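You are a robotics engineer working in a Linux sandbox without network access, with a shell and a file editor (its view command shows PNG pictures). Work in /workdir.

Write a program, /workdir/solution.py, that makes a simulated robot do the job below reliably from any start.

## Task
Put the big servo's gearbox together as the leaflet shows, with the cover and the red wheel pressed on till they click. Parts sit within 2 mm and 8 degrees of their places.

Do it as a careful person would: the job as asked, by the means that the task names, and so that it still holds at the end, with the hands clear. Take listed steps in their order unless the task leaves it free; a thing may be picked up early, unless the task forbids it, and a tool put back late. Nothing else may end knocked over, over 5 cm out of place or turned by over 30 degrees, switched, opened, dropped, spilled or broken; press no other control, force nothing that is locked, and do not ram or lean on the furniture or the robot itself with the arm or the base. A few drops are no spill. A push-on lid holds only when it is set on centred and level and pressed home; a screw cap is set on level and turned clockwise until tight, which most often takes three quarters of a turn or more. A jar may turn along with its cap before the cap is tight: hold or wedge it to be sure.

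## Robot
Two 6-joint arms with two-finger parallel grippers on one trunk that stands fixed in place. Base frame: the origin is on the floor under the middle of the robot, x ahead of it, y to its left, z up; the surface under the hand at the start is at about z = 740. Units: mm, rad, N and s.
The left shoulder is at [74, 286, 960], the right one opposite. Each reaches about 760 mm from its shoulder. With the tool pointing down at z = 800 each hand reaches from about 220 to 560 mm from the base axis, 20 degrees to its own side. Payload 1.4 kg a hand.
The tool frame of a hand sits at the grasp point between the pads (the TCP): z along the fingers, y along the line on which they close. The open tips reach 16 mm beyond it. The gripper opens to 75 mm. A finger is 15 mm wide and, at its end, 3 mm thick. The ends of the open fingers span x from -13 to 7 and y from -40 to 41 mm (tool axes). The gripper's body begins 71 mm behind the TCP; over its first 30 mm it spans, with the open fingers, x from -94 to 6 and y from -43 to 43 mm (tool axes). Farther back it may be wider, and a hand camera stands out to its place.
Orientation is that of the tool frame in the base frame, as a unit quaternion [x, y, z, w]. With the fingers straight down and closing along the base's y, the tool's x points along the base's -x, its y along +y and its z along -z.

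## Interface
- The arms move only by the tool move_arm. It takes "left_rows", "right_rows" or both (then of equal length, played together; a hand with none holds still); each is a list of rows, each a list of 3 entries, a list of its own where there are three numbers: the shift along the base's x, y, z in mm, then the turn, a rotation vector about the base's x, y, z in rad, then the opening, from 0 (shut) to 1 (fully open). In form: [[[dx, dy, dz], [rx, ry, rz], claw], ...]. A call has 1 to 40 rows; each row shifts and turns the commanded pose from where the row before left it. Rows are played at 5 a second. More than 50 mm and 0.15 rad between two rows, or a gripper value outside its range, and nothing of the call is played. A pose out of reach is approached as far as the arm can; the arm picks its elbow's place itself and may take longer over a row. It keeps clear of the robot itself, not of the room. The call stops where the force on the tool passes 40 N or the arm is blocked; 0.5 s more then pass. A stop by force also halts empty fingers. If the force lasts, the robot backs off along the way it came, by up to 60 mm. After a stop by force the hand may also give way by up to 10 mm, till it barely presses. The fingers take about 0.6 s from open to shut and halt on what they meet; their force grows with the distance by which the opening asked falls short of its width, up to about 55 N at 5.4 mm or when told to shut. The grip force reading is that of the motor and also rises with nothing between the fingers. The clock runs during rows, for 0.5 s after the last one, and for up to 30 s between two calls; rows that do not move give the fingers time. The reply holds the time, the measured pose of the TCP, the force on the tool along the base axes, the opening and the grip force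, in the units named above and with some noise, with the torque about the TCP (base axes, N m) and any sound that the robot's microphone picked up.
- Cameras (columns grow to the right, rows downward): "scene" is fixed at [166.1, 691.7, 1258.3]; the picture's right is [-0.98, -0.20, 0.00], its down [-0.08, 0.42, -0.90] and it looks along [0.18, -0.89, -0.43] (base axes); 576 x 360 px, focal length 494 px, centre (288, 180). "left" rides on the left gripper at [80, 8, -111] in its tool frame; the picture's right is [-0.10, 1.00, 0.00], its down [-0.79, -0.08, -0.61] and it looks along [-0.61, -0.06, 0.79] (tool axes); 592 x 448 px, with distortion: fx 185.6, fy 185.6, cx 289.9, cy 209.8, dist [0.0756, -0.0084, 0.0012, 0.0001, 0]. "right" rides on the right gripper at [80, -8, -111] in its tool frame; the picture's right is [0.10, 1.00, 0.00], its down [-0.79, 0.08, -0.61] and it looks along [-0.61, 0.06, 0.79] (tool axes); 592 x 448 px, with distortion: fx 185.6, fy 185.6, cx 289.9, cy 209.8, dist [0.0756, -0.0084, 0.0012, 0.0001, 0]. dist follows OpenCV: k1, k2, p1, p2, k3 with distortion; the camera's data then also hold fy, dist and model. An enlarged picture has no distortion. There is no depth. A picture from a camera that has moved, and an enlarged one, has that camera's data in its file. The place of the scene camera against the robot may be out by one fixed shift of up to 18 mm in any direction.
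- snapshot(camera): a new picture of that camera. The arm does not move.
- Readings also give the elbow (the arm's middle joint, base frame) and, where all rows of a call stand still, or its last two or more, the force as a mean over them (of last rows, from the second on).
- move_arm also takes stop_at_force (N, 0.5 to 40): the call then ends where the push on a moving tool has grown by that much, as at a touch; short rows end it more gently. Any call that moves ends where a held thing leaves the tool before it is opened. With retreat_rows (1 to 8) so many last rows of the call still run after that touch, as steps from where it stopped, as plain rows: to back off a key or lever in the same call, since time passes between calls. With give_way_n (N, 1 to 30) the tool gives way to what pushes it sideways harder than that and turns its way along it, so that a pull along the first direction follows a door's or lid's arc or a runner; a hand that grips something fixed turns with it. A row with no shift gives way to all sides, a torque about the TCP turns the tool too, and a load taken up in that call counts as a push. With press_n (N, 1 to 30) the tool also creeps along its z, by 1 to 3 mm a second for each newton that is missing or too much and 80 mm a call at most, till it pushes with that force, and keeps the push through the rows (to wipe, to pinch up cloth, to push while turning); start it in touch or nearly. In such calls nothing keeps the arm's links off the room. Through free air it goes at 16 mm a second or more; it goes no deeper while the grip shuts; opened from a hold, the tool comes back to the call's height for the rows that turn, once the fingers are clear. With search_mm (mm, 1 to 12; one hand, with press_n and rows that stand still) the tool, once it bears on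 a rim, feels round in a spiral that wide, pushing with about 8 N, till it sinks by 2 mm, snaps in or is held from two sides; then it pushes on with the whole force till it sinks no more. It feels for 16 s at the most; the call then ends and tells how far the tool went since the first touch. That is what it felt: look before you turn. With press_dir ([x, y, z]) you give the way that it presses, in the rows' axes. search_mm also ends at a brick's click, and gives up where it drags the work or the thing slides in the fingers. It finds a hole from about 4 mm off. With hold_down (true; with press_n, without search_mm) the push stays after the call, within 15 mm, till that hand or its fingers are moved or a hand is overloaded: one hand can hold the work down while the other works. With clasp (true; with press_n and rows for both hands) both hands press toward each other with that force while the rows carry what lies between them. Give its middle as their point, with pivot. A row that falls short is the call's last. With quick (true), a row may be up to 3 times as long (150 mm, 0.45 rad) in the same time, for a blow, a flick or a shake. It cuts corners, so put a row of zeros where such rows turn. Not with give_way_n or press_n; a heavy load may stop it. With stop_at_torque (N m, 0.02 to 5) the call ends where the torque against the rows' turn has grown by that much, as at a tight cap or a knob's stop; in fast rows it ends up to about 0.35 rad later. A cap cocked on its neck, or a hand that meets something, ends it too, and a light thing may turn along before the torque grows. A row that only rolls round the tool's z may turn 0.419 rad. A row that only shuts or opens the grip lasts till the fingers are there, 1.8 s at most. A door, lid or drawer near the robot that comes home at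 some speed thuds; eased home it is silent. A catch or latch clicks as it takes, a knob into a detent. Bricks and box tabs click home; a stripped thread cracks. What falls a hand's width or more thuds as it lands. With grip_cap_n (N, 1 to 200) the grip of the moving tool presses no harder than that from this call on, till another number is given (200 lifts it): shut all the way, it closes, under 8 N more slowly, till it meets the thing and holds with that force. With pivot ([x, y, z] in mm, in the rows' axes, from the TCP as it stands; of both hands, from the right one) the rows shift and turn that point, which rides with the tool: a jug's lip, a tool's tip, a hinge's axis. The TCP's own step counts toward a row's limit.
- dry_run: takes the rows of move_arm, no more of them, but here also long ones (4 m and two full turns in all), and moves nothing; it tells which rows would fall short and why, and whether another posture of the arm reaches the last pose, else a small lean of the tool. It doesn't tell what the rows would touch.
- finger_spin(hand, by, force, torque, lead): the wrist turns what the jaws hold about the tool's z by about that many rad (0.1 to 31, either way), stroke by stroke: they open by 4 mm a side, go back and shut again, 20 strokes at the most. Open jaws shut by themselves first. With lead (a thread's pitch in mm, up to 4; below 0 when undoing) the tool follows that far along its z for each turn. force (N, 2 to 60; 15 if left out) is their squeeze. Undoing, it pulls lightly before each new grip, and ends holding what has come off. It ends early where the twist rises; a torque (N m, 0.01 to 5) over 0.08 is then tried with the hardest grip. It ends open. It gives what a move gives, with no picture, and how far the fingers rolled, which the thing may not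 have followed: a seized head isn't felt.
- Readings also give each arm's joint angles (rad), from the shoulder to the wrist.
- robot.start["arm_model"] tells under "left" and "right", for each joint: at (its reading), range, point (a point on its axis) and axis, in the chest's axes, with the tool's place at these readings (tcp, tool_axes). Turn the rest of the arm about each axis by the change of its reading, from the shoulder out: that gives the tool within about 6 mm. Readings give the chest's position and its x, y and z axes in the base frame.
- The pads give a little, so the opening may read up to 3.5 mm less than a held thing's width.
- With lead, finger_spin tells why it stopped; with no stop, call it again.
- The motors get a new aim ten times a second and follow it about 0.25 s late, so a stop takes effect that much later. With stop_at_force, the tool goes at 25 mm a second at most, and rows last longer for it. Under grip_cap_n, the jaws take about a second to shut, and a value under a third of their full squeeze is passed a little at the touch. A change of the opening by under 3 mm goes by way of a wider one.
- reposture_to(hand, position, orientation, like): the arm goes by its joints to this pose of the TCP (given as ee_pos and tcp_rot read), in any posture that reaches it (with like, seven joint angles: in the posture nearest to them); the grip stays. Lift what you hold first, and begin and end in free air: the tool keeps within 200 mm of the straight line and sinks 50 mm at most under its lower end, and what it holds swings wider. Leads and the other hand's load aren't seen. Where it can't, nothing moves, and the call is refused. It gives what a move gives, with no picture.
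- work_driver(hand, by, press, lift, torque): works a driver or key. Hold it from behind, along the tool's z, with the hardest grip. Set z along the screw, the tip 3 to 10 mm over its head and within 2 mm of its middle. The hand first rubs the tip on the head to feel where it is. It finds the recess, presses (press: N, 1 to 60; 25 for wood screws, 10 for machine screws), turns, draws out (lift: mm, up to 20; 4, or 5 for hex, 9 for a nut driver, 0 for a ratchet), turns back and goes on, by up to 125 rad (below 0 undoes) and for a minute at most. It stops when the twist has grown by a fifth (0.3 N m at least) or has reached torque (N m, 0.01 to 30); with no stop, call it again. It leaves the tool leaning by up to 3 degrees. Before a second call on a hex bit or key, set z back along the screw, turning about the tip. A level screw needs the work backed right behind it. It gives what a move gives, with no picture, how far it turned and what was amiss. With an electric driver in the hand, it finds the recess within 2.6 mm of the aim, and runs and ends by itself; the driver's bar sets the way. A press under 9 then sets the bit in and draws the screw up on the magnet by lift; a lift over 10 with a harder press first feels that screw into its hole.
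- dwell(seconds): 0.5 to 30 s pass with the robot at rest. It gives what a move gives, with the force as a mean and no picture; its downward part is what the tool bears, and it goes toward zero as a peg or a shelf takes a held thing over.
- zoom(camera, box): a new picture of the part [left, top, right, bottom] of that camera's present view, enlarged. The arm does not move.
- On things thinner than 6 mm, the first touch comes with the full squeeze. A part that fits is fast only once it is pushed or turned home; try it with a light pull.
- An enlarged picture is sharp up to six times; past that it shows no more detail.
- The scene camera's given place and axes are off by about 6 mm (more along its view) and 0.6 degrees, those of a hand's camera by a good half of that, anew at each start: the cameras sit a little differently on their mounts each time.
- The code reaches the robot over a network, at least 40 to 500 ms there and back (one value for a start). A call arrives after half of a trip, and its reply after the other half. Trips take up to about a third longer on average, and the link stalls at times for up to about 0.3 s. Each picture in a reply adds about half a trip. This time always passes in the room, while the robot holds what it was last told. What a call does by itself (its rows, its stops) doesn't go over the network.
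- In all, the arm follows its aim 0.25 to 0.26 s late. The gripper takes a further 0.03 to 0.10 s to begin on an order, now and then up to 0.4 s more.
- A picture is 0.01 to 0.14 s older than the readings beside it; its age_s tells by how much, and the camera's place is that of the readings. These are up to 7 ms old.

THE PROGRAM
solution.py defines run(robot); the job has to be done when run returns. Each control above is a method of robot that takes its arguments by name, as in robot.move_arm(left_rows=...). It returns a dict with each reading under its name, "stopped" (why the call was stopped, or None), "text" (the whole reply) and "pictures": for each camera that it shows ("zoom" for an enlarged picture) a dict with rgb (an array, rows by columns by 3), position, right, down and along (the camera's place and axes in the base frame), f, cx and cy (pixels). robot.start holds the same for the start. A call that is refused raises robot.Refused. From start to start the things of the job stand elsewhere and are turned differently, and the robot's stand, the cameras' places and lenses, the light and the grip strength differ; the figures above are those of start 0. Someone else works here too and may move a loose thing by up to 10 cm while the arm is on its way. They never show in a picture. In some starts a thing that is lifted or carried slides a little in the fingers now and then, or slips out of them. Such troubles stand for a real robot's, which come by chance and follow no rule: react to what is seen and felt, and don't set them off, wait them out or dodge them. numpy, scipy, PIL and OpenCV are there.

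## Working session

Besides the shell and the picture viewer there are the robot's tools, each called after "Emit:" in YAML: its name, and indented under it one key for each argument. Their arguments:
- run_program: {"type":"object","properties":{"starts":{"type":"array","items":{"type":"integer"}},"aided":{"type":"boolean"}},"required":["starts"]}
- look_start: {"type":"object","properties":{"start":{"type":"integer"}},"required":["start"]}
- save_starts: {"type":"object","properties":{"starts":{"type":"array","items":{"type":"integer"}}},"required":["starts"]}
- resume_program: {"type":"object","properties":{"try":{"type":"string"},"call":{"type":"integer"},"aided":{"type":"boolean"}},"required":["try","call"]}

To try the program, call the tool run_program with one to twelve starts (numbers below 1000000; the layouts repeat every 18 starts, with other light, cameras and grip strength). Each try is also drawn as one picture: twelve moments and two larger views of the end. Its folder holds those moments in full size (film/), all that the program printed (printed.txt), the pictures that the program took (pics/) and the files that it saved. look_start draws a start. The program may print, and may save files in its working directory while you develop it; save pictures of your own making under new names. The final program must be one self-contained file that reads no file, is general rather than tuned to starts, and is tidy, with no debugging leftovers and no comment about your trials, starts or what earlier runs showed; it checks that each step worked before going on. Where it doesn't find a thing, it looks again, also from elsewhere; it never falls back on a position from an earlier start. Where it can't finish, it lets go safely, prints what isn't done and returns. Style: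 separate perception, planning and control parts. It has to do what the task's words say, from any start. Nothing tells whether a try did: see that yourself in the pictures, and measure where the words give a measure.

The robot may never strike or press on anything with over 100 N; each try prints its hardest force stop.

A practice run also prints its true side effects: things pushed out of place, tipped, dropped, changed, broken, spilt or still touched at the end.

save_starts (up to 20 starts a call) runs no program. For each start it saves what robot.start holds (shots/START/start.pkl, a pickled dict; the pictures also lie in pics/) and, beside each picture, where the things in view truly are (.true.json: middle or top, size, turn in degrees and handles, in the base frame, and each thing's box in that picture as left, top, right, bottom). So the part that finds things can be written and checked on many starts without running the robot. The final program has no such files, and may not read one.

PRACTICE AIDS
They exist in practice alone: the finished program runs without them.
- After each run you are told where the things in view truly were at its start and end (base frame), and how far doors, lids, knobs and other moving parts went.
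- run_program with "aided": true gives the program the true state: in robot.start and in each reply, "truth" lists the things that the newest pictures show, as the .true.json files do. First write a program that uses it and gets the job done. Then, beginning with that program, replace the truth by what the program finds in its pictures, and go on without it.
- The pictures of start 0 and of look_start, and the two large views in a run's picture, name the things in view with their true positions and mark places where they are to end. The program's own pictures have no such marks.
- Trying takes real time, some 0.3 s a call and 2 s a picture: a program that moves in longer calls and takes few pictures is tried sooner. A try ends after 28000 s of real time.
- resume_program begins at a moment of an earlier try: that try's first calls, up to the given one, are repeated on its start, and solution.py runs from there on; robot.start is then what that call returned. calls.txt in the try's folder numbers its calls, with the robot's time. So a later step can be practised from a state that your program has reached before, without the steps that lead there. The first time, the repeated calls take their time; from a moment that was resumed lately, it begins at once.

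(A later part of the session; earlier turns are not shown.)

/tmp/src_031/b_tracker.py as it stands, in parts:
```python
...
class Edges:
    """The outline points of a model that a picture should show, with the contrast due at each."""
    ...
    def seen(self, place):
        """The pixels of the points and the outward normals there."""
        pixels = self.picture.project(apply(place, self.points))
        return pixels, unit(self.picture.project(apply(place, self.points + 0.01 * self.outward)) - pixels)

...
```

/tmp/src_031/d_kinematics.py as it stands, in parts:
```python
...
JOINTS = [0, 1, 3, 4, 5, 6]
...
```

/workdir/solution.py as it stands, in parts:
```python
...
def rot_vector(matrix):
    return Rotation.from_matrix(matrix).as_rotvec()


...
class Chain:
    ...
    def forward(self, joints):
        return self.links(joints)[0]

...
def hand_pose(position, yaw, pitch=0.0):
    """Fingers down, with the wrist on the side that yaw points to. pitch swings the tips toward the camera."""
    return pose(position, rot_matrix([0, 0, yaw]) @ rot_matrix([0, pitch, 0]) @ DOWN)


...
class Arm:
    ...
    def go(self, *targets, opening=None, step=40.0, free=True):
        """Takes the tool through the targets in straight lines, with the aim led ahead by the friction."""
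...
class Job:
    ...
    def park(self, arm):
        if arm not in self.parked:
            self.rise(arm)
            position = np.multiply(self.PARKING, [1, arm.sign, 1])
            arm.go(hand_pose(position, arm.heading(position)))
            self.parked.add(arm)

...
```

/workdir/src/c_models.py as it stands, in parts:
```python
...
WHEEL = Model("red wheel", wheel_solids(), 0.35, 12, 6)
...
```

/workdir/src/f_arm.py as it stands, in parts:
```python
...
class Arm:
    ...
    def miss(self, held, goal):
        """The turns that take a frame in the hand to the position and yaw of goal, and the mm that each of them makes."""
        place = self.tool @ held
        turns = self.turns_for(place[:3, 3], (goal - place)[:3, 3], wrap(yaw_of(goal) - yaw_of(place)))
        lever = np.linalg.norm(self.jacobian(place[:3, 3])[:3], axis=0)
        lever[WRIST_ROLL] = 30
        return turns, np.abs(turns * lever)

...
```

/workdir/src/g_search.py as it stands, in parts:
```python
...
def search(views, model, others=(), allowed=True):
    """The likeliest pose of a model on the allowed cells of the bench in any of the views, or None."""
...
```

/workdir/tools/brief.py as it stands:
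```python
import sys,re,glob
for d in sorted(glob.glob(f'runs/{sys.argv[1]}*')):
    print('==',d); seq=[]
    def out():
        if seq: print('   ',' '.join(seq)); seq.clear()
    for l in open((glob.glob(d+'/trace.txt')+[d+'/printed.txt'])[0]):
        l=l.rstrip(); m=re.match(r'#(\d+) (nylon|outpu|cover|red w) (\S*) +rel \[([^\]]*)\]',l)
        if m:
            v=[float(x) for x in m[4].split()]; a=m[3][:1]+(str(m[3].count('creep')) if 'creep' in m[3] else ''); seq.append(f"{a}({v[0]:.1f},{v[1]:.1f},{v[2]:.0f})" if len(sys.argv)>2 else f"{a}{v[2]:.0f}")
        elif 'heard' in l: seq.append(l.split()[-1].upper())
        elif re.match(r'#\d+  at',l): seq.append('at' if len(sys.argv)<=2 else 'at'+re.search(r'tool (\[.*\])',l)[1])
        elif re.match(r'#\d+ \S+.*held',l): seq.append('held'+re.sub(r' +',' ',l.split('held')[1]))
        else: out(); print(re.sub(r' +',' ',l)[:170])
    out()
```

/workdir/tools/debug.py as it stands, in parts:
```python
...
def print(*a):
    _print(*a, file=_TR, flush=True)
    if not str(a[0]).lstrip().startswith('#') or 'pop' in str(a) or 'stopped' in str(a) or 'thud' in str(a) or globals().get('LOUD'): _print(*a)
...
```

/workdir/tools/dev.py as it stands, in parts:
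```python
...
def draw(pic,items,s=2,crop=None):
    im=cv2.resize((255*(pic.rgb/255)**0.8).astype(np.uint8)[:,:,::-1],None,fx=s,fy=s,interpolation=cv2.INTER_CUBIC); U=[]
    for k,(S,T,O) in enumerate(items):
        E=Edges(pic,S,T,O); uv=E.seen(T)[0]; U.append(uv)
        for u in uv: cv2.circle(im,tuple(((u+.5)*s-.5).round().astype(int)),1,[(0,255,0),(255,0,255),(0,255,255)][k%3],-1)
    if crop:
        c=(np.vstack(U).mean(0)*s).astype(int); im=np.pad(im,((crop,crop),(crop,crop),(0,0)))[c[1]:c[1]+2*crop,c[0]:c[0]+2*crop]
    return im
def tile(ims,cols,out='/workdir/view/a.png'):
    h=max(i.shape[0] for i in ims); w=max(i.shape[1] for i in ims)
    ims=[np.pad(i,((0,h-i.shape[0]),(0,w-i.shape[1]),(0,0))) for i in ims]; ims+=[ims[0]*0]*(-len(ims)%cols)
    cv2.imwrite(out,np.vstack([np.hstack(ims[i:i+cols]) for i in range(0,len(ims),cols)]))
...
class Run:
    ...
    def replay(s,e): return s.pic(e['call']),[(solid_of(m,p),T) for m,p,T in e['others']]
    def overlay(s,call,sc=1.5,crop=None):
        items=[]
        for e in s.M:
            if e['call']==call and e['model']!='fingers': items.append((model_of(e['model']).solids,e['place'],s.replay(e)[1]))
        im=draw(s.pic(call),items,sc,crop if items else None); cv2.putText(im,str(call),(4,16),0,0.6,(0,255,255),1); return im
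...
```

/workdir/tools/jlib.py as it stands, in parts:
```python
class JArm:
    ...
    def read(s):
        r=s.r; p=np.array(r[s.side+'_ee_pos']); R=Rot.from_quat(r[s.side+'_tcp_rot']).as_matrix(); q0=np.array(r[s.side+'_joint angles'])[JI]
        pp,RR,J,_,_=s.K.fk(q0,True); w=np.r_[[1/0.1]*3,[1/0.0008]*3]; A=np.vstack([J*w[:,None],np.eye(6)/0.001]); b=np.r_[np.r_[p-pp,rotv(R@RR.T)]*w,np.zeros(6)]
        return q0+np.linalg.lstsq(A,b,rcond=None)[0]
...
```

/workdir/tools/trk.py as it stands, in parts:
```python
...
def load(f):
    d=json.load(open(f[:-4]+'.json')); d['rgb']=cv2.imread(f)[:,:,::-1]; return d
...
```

```bash
cd /workdir && for s in 41 54; do echo == $s; sed -n '/SEATED output/,$p' runs/038_start$s/trace.txt | cut -c1-175; done; echo == 50; sed -n '/SEATED cover/,$p' runs/038_start50/trace.txt | head -12; echo == 60; python3 tools/brief.py 038_start60 v
```

```text
== 41
#142 SEATED output gear True t 219 [ 0.2 -0.  -0.3  0.  -0.1  0.6] 0.99 0.98
#142 PLAN cover at [236. -36.] yaw 98: right cost 0.5 pitch 0.0 yaw 98->91 
#147  at [232.4 -31.2 737.5] in tool [-6.6  1.5 76. ] 1.00 1.00
#151  at [231.5 -30.7 737.5] in tool [-6.3  0.7 54.3] 1.00 1.00
#154  at [231.4 -30.8 737.6] in tool [-10.6  -2.7  54.7] 0.99
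#165  at [231.6 -33.5 736.8] in tool [-70.6 -54.   86.7] 0.96
#176  at [231.2 -33.6 736.4] in tool [-70.6 -53.7  86.2] 0.97
the fingers have missed the cover
#213 PLAN cover at [231. -35.] yaw 98: right cost 0.4 pitch 0.0 yaw 98->91 
#218  at [231.9 -30.6 737.5] in tool [ 5.4 14.3 75.5] 1.00 1.00
#221  at [231.  -30.2 737.7] in tool [ 8.1 13.1 39.7] 0.98 0.98
#224  at [230.  -30.1 738. ] in tool [ 8.  12.4 38.5] 0.80
the cover is not where it was
Stopped: the cover is not found. Not fitted: cover, red wheel.
== 54
#144 SEATED output gear True t 243 [ 0.3 -0.1 -0.6  0.4  0.2 -0.3] 0.97 0.92
#144 PLAN cover at [244. -35.] yaw -154: left cost 1.1 pitch -0.12 yaw 26->269 
#152  at [240.7 -25.9 736.3] in tool [ 4.6  8.6 77. ] 0.99 1.00
#155  at [241.4 -25.8 736.7] in tool [ 0.  -0.6 37.3] 0.98 0.98
#158  at [241.1 -25.7 736.8] in tool [-1.  -1.1 29.2] 0.94
#169  at [241.1 -25.8 736.9] in tool [-1.2 -2.4 28.1] 0.94
#180  at [241.1 -25.8 736.9] in tool [-1.3 -3.5 27.1] 0.95
#194 cover creep,creep,creep,creep,creep,creep,creep,creep,creep,creep,grip,go F -2 held [  1.3   -0.25 -25.83] [-7.6  0.8] w 37.3 0.93
   #195 stopped: stopped in row 10 (left hand): the held thing left the tool; the commanded pose is now the measured one
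the cover is not seen in the hand
#202 PLAN cover at [204.  23.] yaw -166: left cost 0.9 pitch -0.12 yaw 14->269 
the cover is not where it was
Stopped: the cover is not found. Not fitted: cover, red wheel.
== 50
#196 SEATED cover True t 301 [-0.1 -0.1 -0.   0.2  0.2 -0. ] 0.98 1.00
#196 PLAN red wheel at [291. -51.] yaw 7: right cost 0.1 pitch 0.0 yaw 87->39 
#201  at [290.4 -46.6 736. ] in tool [-7.3  0.8 71.1] 0.92 0.80
the red wheel is not where it was
#208 PLAN red wheel at [291. -48.] yaw -0: right cost 0.1 pitch 0.0 yaw 88->39 
#211  at [290.7 -46.8 735.7] in tool [-3.3  0.5 73.6] 0.91 0.81
#214  at [290.4 -46.7 736.3] in tool [-3.5  0.  32.2] 0.96 0.61
the red wheel is not where it was
#221 PLAN red wheel at [290. -48.] yaw -0: right cost 0.1 pitch 0.0 yaw 88->39 
#224  at [291.  -47.4 735.9] in tool [-1.6  1.3 72.7] 0.91 0.79
the red wheel is not where it was
#231 PLAN red wheel at [290. -48.] yaw 0: right cost 0.1 pitch 0.0 yaw 88->39 
== 60
== runs/038_start60
#26 calibrated left [-20. -1. 5. -6. 7. -10. 0. 1. -1. 11. 0. 1.] [493. 79. 739.] 91 n 7
#44 calibrated right [ 33. -0. -4. -63. 65. 7. -1. 0. 4. 6. 5. 4.] [493. 78. 739.] 92 n 12
#44 PLAN nylon gear at [567. 50.] yaw -0: left cost 3.8 pitch -0.36 yaw -26->-26
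the nylon gear is not where it was
#56 PLAN nylon gear at [624. -7.] yaw 0: right cost 9.3 pitch -0.6 yaw 27->42
    at[37.2  3.8 64.4] at[15.3  1.1 37.1] at[10.9  0.7 26.8] at[ 4.2  0.8 21.8] held [ -5.29 0.07 -21.03] [-32.3 0. ] w 7.6 0.66 g(-8.6,12.1,75) g(3.4,1.9,81) g(1.6,-1.2,68) e(0.4,-0.2,63) e(0.7,-0.4,63) g(-1.1,1.3,70) g(0.2,0.4,63) c4(0.4,-0.5,64) e(0.3,-0.5,63) e(0.8,-0.9,63) g(-2.8,2.3,71) g(3.1,-0.9,70) c2(2.2,-1.6,70) e(1.8,-0.3,64) e(3.1,-1.9,63) g(1.7,-0.8,72) g(-0.5,1.5,62) g(-1.6,2.6,73) g(1.7,-1.3,70) c3(0.2,-1.8,70) e(-0.9,-0.6,63) e(-0.7,-0.8,63) g(-2.2,0.9,72) g(-2.2,1.1,63) c4(1.0,1.3,64) c2(1.2,0.8,64) e(0.6,0.8,63) e(1.2,0.8,63) g(-0.0,2.1,70) g(1.9,-2.2,69) e(0.7,-0.9,63) e(1.0,-1.2,63) g(-1.3,1.4,70)
the nylon gear does not go into its seat
#185 PLAN nylon gear at [624. -4.] yaw -3: right cost 9.6 pitch -0.6 yaw 28->42
    at[36.8 -0.  65.8]
the right arm cannot reach [618. -7. 776.]
Stopped: no hand can take the nylon gear where it lies. Not fitted: nylon gear, output gear, cover, red wheel.
```

```bash
cd /workdir && cat > tools/moves.py <<'E'
exec(open('/workdir/tools/dev.py').read())
R=Run(sys.argv[1]); a,b=int(sys.argv[2]),int(sys.argv[3]); side='left'
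for e in R.L:
    if e['kind'] in('move_arm','dwell'):
        side=([k[:-5] for k in e['kw'] if k.endswith('_rows')] or [side])[0]
        if a<=e['call']<=b:
            rp=e['reply']; rows=e['kw'].get(side+'_rows')
            extra=[l for l in rp['text'].splitlines() if not l.startswith(('left_','right_','time','chest','left joints','right joints'))]
            print(e['call'],e['kind'][:4],side[0],rp[side+'_ee_pos'],np.array2string(np.array(rp[side+'_joint angles'])[JOINTS],precision=3),'F',rp[side+'_wrist_force'],rp[side+'_grip_width'], '' if rows is None else f"{np.sum([x[0] for x in rows],0).round(1)} {len(rows)}",*extra)
E
python3 tools/moves.py 038_start41 143 160; echo; python3 tools/moves.py 038_start54 153 162;  python3 tools/moves.py 038_start54 191 206
```

```text
143 move r [382.9, -40.3, 868.0] [ 0.675  0.698  1.318  1.037  1.557 -0.031] F [0.7, 0.5, -2.1] 18.1 [-0.6 -0.4  5.7] 5
144 dwel r [382.9, -40.3, 868.3] [ 0.675  0.696  1.316  1.038  1.557 -0.031] F [0.7, -0.7, -0.4] 18.1 
145 move r [235.8, -37.9, 815.3] [ 1.056  0.478  1.915  0.757  1.555 -0.642] F [0.0, -0.4, 1.3] 58.3 [-153.9   -7.   -80.4] 18
146 dwel r [235.9, -37.8, 815.2] [ 1.056  0.478  1.915  0.757  1.555 -0.642] F [0.6, 0.2, 1.7] 58.3 
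148 move r [234.0, -37.5, 793.7] [ 1.061  0.531  1.936  0.693  1.555 -0.648] F [0.1, -0.4, 1.7] 58.3 [ -4.2   5.2 -38.4] 7 right hand out of reach, approached as far as the arm can: row 4 (row 4: the arm would meet the robot's body; short by 5.0 mm and 0.0 rad)
149 dwel r [234.6, -36.6, 793.5] [ 1.061  0.532  1.936  0.689  1.555 -0.649] F [0.6, -1.0, 1.3] 58.3 
150 dwel r [234.4, -36.7, 793.4] [ 1.061  0.532  1.936  0.688  1.555 -0.649] F [0.4, 0.2, 0.4] 58.3 
152 move r [232.0, -40.6, 794.2] [ 1.063  0.532  1.937  0.707  1.553 -0.648] F [0.9, -0.3, 1.5] 58.3 [ -2.9  -0.6 -14.7] 8 right hand out of reach, approached as far as the arm can: row 4 (row 4: the arm would meet the robot's body; short by 5.0 mm and 0.0 rad)
153 dwel r [231.9, -40.6, 794.1] [ 1.063  0.532  1.937  0.707  1.553 -0.648] F [-0.6, 0.1, 0.0] 58.3 
155 move r [230.3, -43.7, 820.4] [ 1.056  0.476  1.901  0.813  1.543 -0.648] F [-0.8, -0.4, 0.1] 58.3 [ 5.4  0.2 41.7] 2
156 move r [221.1, -58.0, 840.6] [ 1.054  0.433  1.888  0.93   1.536 -0.648] F [0.9, -0.2, -0.2] 58.3 [ -9.9 -13.8  20.6] 2
157 move r [210.4, -75.5, 859.0] [ 1.054  0.4    1.878  1.047  1.531 -0.649] F [0.0, -0.1, -0.6] 58.3 [-11.6 -18.3  18.4] 2
158 move r [202.2, -83.9, 864.0] [ 1.054  0.398  1.874  1.103  1.511 -0.649] F [-0.6, -0.9, -0.6] 58.3 [-11.9 -20.   17.6] 2 right hand out of reach, approached as far as the arm can: row 1 (row 1: the arm would meet the robot's body; short by 4.0 mm and 0.017 rad)
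159 move r [200.9, -85.3, 864.7] [ 1.054  0.398  1.874  1.11   1.508 -0.649] F [-1.0, -0.4, 0.1] 58.3 [-8.8 -9.2  5.2] 2 right hand out of reach, approached as far as the arm can: row 1 (row 1: the arm would meet the robot's body; short by 18.0 mm and 0.07 rad)
160 move r [199.3, -88.3, 852.1] [ 1.056  0.449  1.874  1.103  1.515 -0.646] F [1.2, 0.1, -0.9] 58.3 [-1.3 -1.2  0.8] 2 right hand out of reach, approached as far as the arm can: row 2 (row 2: the arm would meet the robot's body; short by 10.0 mm and 0.017 rad)

153 move l [241.5, -24.1, 777.2] [0.967 0.635 1.826 0.702 1.627 1.517] F [-0.1, 0.7, 1.8] 58.2 [ -2.6   9.7 -39.6] 7
154 dwel l [241.6, -24.2, 777.1] [0.967 0.635 1.826 0.7   1.627 1.517] F [0.7, 0.9, 1.1] 58.2 
156 move l [241.2, -23.9, 769.0] [0.967 0.658 1.827 0.682 1.625 1.508] F [0.9, -0.1, 1.0] 58.2 [ -1.9   0.5 -11.9] 6
157 dwel l [241.1, -23.8, 768.9] [0.967 0.658 1.827 0.682 1.625 1.508] F [0.0, 0.5, 2.1] 58.2 
159 move l [241.0, -23.6, 768.7] [0.967 0.658 1.827 0.682 1.625 1.508] F [-0.1, -0.4, 1.1] 58.2 [ 4.4 -8.2 16.6] 2 left hand out of reach, approached as far as the arm can: row 1 (row 1: the arm would meet the robot's body; short by 8.0 mm and 0.017 rad)
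160 move l [240.9, -23.5, 768.6] [0.967 0.66  1.827 0.682 1.625 1.508] F [-0.8, 0.1, 1.7] 58.2 [-0.   0.  -0.1] 2 left hand out of reach, approached as far as the arm can: row 1 (row 1: the arm would meet the robot's body; short by 21.0 mm and 0.017 rad)
161 move l [240.9, -23.4, 768.5] [0.967 0.66  1.827 0.682 1.625 1.508] F [-0.1, -0.4, 1.2] 58.2 [-0.2  0.3 -0.2] 2 left hand out of reach, approached as far as the arm can: row 1 (row 1: the arm would meet the robot's body; short by 22.0 mm and 0.017 rad)
162 move l [240.9, -23.5, 768.4] [0.967 0.66  1.827 0.682 1.625 1.508] F [1.3, 0.5, 1.3] 58.2 [-0.   0.  -0.1] 2 left hand out of reach, approached as far as the arm can: row 1 (row 1: the arm would meet the robot's body; short by 25.0 mm and 0.017 rad)
191 move l [239.9, -21.6, 766.2] [0.967 0.663 1.833 0.679 1.625 1.506] F [-0.5, -1.3, 3.6] 37.3 [-0.   0.  -0.1] 6
192 move l [235.0, -13.8, 858.4] [0.965 0.468 1.73  0.995 1.625 1.503] F [0.1, 0.0, -0.9] 37.3 [  1.   -1.  114.2] 9
193 dwel l [234.9, -13.7, 858.6] [0.965 0.468 1.728 0.995 1.625 1.503] F [-0.2, -0.2, -0.9] 37.3 
195 move l [280.2, -7.7, 845.1] [0.871 0.639 1.525 0.997 1.573 0.754] F [1.4, -0.5, -0.9] 0.1 [141.4   8.  -27. ] 21 stopped in row 10 (left hand): the held thing left the tool; the commanded pose is now the measured one
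196 dwel l [278.6, -8.7, 844.1] [0.871 0.639 1.531 0.998 1.573 0.806] F [1.6, -1.4, 0.2] 0.1 
197 dwel l [278.5, -8.7, 844.1] [0.871 0.639 1.531 0.998 1.573 0.806] F [2.2, -0.2, 0.5] 0.1 
199 move l [278.0, -11.0, 843.7] [0.873 0.639 1.532 0.998 1.573 0.86 ] F [2.0, -2.2, 0.4] 57.8 [-1.7 -0.9 -1. ] 3
200 move l [274.0, -9.5, 873.7] [0.873 0.588 1.491 1.098 1.573 0.916] F [-0.4, 0.4, -1.5] 57.8 [ 2.1 -5.4 41.3] 6
201 dwel l [274.0, -9.6, 873.9] [0.873 0.588 1.489 1.098 1.573 0.916] F [0.7, 1.0, -1.6] 57.8 
203 move l [199.6, 20.8, 814.8] [0.998 0.375 2.065 0.71  1.625 1.37 ] F [-0.4, 0.6, 0.8] 57.8 [-78.9  39.3 -82.1] 12
204 dwel l [199.3, 20.7, 814.4] [0.998 0.375 2.066 0.707 1.625 1.37 ] F [0.5, 0.4, 0.7] 57.8 
206 move l [197.8, 17.1, 815.1] [1.007 0.374 2.066 0.707 1.625 1.429] F [0.3, 0.0, -1.0] 57.8 [  2.4 -11.1  11.7] 3
```

View /workdir/runs/038_start41/film.png

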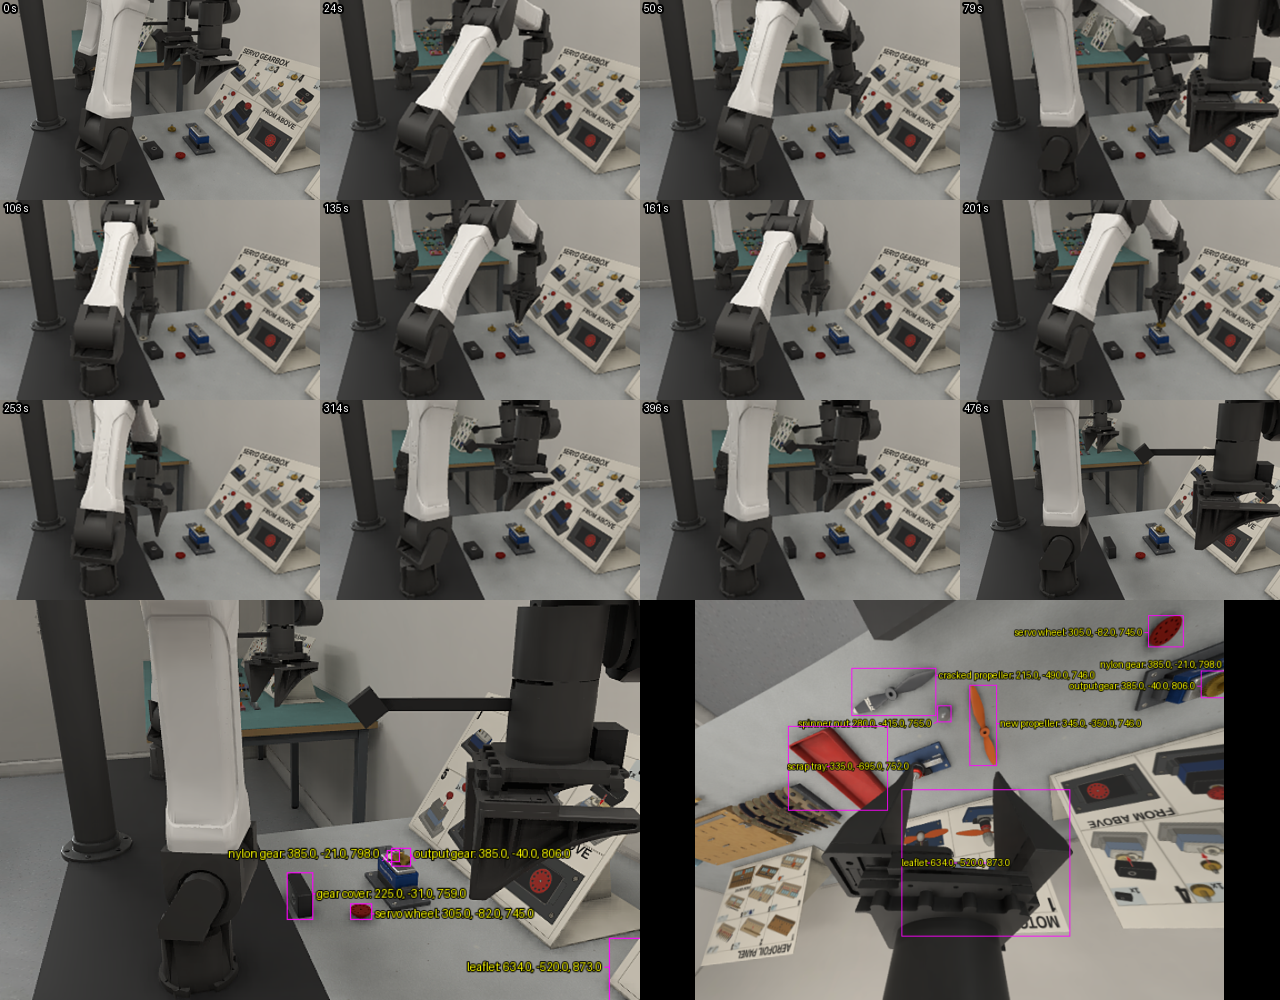

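```bash
cd /workdir && cat > exp/keep1.py <<'E'

import pickle
def run(robot):
    job = Job(robot)
    for arm in job.arms: job.park(arm)
    arm = job.arms[1]
    arm.go(hand_pose([380, -40, 900], 0.6))
    out = []
    def probe(arm, y, z, yaw, pitch, op=58, show=False):
        a = arm.chain.forward(arm.aim); b = hand_pose([340, y, z], yaw, pitch)
        rows = [[(b[:3, 3] - a[:3, 3]).tolist(), rot_vector(b[:3, :3] @ a[:3, :3].T).tolist(), op / 75]] + [[[-6, 0, 0], [0, 0, 0], op / 75]] * 39
        r = robot.dry_run(**{arm.side + '_rows': rows})
        if show: print(y, z, yaw, pitch, op, r.keys(), r['text'])
        out.append((arm.side, y, z, yaw, pitch, op, r['text']))
    probe(arm, -37, 780, 1.7, 0, show=True)
    probe(arm, -37, 780, 0.0, 0, show=True)
    for y in (-150, -75, 0, 75):
        for z in (740, 780, 860):
            for yaw in (-0.8, 0, 0.8, 1.6, 2.4):
                probe(arm, y, z, yaw, 0)
    for op in (0, 30, 75):
        for yaw in (0, 1.6): probe(arm, 0, 760, yaw, 0, op)
    pickle.dump(out, open('probe.pkl', 'wb'))
E
cat src/[a-y]_*.py exp/keep1.py > solution.py
```

```text
(no output)
```

Emit:
run_program:
  starts: [41]
  aided: true

```text
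start 41: the program ran to its end; ended at 30 s after 75 calls; force stops 0; side effects: none; picture: runs/039_start41/film.png
truly, at the start (base frame, mm): nylon gear middle [227.0, 57.0, 746.0], turned 66.0 degrees; output gear middle [337.0, 84.0, 753.0], turned -85.0 degrees; gear cover middle [234.0, -36.0, 751.0], turned -83.0 degrees; servo wheel middle [305.0, -82.0, 745.0], turned 106.0 degrees; new propeller middle [345.0, -350.0, 746.0], turned 0.0 degrees; leaflet middle [610.0, -20.0, 873.0], turned -89.0 degrees; spinner nut middle [280.0, -415.0, 755.0], turned -90.0 degrees; cracked propeller middle [215.0, -490.0, 746.0], turned -90.0 degrees
truly, at the end (base frame, mm): nylon gear middle [227.0, 57.0, 746.0], turned 66.0 degrees; output gear middle [337.0, 84.0, 753.0], turned -85.0 degrees; gear cover middle [234.0, -36.0, 751.0], turned -83.0 degrees; servo wheel middle [305.0, -82.0, 745.0], turned 106.0 degrees; leaflet middle [610.0, -20.0, 873.0], turned -89.0 degrees; new propeller middle [345.0, -350.0, 746.0], turned 0.0 degrees
-37 780 1.7 0 58 dict_keys(['stopped', 'text', 'right hand would fall short', 'truth', 'pictures']) right hand would fall short: row 19, 20, 21, 22, 23, 24, 25, 26, 27, 28, 29, 30, 31, 32, 33, 34, 35, 36, 37, 38, 39, 40 (row 19: the arm would meet the robot's body; short by 7.0 mm and 0.0 rad; no clear posture reaches the last pose from here)
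-37 780 0.0 0 58 dict_keys(['stopped', 'text', 'right hand would fall short', 'truth', 'pictures']) right hand would fall short: row 30, 31, 32, 33, 34, 35, 36, 37, 38, 39, 40 (row 30: the arm would meet the robot's body; short by 5.0 mm and 0.0 rad; no clear posture reaches the last pose from here)
```

```bash
cd /workdir && python3 - <<'E'
import pickle,re
O=pickle.load(open('runs/039_start41/probe.pkl','rb'))
last=None
for s,y,z,yaw,p,op,t in O:
    m=re.search(r'\(row (\d+): ([^;]*); short by ([\d.]+)',t)
    if (y,z)!=last: print(); print(y,z,end=': '); last=(y,z)
    print(f"{yaw}/{op}:", '-' if not m else f"{340-6*(int(m[1])-1)+float(m[3]):.0f}{'' if 'body' in m[2] else m[2]}", end='  ')
E
python3 -c "
import pickle; d=pickle.load(open('/workdir/shots/5/start.pkl','rb')); print([k for k in d]); print(d['arm_model']['right'])"
```

```text
-37 780: 1.7/58: 239  0.0/58: 171  
-150 740: -0.8/58: 245  0/58: 263  0.8/58: 233  1.6/58: 230  2.4/58: 276  
-150 780: -0.8/58: 213  0/58: 171  0.8/58: 214  1.6/58: 230  2.4/58: 276  
-150 860: -0.8/58: 200  0/58: 171  0.8/58: 199  1.6/58: 208  2.4/58: 205  
-75 740: -0.8/58: 245  0/58: 263  0.8/58: 233  1.6/58: 230  2.4/58: 276  
-75 780: -0.8/58: 213  0/58: 171  0.8/58: 214  1.6/58: 230  2.4/58: 276  
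-75 860: -0.8/58: 200  0/58: 171  0.8/58: 200  1.6/58: 208  2.4/58: 205  
0 740: -0.8/58: 245  0/58: 263  0.8/58: 233  1.6/58: 230  2.4/58: 276  
0 780: -0.8/58: 213  0/58: 171  0.8/58: 214  1.6/58: 230  2.4/58: 276  
0 860: -0.8/58: 200  0/58: 171  0.8/58: 200  1.6/58: 208  2.4/58: 205  
75 740: -0.8/58: 245  0/58: 263  0.8/58: 233  1.6/58: 230  2.4/58: 276  
75 780: -0.8/58: 213  0/58: 171  0.8/58: 214  1.6/58: 230  2.4/58: 276  
75 860: -0.8/58: 200  0/58: 171  0.8/58: 199  1.6/58: 208  2.4/58: 205  
0 760: 0/0: 171  1.6/0: 230  0/30: 171  1.6/30: 230  0/75: 171  1.6/75: 230  ['stopped', 'text', 'time', 'left_ee_pos', 'left_tcp_rot', 'left_wrist_force', 'left_ft_torque', 'left_grip_width', 'left_grasp_force', 'left_joint angles', 'left_elbow', 'right_ee_pos', 'right_tcp_rot', 'right_wrist_force', 'right_ft_torque', 'right_grip_width', 'right_grasp_force', 'right_joint angles', 'right_elbow', 'chest position', 'chest axes', 'pictures', 'arm_model']
{'at': [0.48014, 0.16249, 0.0, 1.65335, 1.32488, 1.55875, 0.46408], 'range': [[-2.58309, 3.01942], [-1.53589, 2.05949], [0.0, 0.0], [0.03491, 3.05433], [-1.53589, 1.53589], [0.03491, 3.10669], [-2.05949, 2.05949]], 'point': [[60.0, -300.0, -40.9], [77.7, -290.7, 0.0], [77.7, -290.7, 0.0], [115.6, -271.0, 260.5], [339.3, -154.5, 259.3], [374.4, -136.3, 185.3], [339.2, -154.1, 150.0]], 'axis': [[0.0, 0.0, 1.0], [-0.4619, 0.8869, 0.0], [0.0, 0.0, 0.0], [-0.4619, 0.8869, 0.0], [-0.4619, 0.8869, 0.0], [-0.8869, -0.4619, -0.0009], [-0.0048, 0.0111, -0.9999]], 'slides': [False, False, False, False, False, False, False], 'tcp': [294.6, -153.4, 19.2], 'tool_axes': [[-0.9999, -0.0161, 0.0046], [-0.0161, 0.9998, 0.0111], [-0.0048, 0.0111, -0.9999]]}
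```

```bash
cd /workdir && python3 - <<'E'
exec(open('/workdir/tools/dev.py').read())
R=Run('038_start54'); print([c for c in R.files if c>194])
for e in R.M:
    if 198<e['call']<=240: print(e['call'],e['model'],round(e['share'],2),e['count'],end='; ')
cs=[c for c in R.files if c>200]
tile([R.overlay(c,0.75) for c in cs[:9]],3)
E
```

```text
[198, 202, 205, 209, 215, 216, 222, 223, 228, 229, 234, 235, 240, 241, 248, 249, 255, 256, 261, 262]
202 cover 0.81 266; 202 cover 1.0 265; 205 cover 0.13 283; 209 cover 0.03 173; 209 cover 0.21 199; 209 cover 0.26 281; 209 cover 0.27 273; 209 cover 0.25 306; 209 cover 0.29 245; 216 cover 0.3 305; 216 cover 0.3 305; 215 red wheel 0.99 102; 216 red wheel 1.0 102; 222 cover 0.39 305; 222 cover 0.42 305; 223 cover 0.39 305; 223 cover 0.36 305; 223 red wheel 0.99 102; 228 cover 0.41 179; 228 cover 0.42 180; 228 cover 0.55 131; 228 cover 0.58 126; 228 cover 0.38 194; 228 cover 0.39 190; 229 cover 0.29 250; 229 cover 0.29 250; 229 cover 0.25 306; 229 cover 0.24 306; 229 cover 0.33 226; 229 cover 0.32 223; 228 red wheel 0.81 52; 229 red wheel 1.0 102; 234 cover 0.28 305; 234 cover 0.3 305; 234 cover 0.42 305; 234 cover 0.45 305; 235 red wheel 0.99 102; 240 red wheel 0.99 103; 
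```

View /workdir/view/a.png

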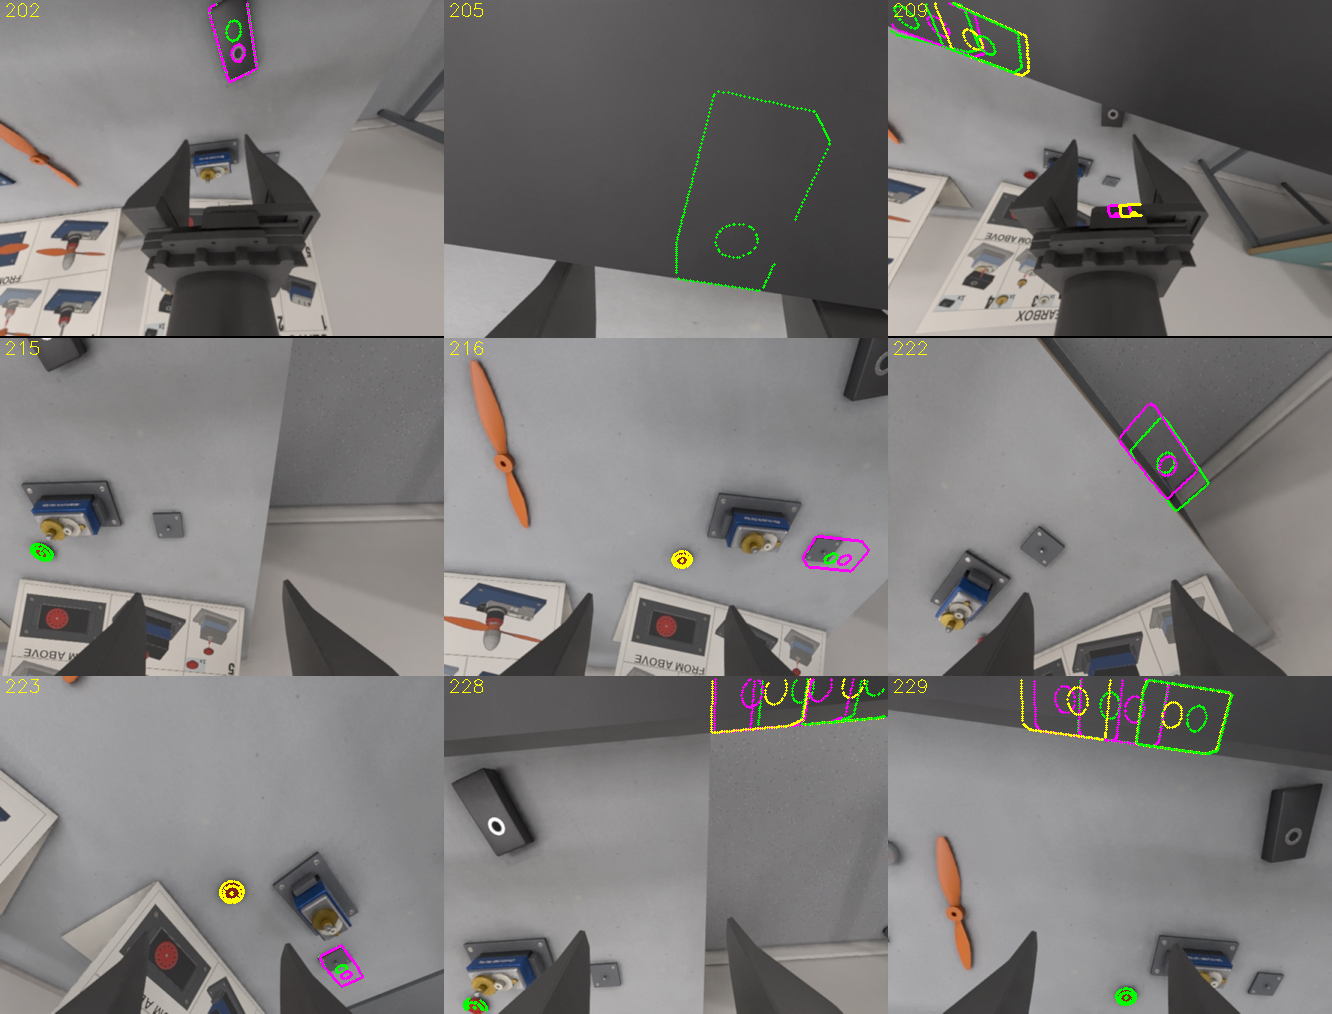

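```bash
cd /workdir && python3 - <<'E'
exec(open('/workdir/tools/dev.py').read())
ims=[]
for r,c in (('038_start50',204),('038_start50',214),('031_start39',209),('031_start48',178)):
    R=Run(r); e=[e for e in R.M if e['call']==c][-1]; pic,oth=R.replay(e)
    E=Edges(pic,WHEEL.solids,e['place'],oth,1.0); tg,n,s=E.search(e['place'],2); uv=E.seen(e['place'])[0]; miss=((tg-uv)*n).sum(1)
    print(r,c,e['share'],[(k,int(m.sum()),round(float(np.mean(s[m]>2)),2),round(float(np.median(s[m])),1),round(float(np.median(miss[m])),2),round(float(np.mean(np.abs(miss[m])<1.2)),2)) for k,m in (('rim',E.owner==0),('boss',E.owner==1),('holes',E.owner>1)) if m.any()])
    im=draw(pic,[(WHEEL.solids,e['place'],oth)],3,300); ims.append(im)
tile(ims,2)
E
```

```text
038_start50 204 0.5817307692307693 [('rim', 102, 0.98, 11.5, 0.0, 0.95), ('holes', 106, 0.28, 1.3, -0.72, 0.51)]
038_start50 214 0.6105769230769231 [('rim', 102, 0.97, 12.7, 0.02, 0.97), ('holes', 106, 0.28, 1.3, -0.64, 0.56)]
031_start39 209 0.625 [('rim', 102, 0.99, 15.0, 0.01, 0.97), ('holes', 106, 0.44, 1.8, -1.02, 0.44)]
031_start48 178 0.9759615384615384 [('rim', 102, 0.97, 32.5, -0.06, 0.95), ('holes', 106, 0.98, 22.1, -0.13, 1.0)]
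```

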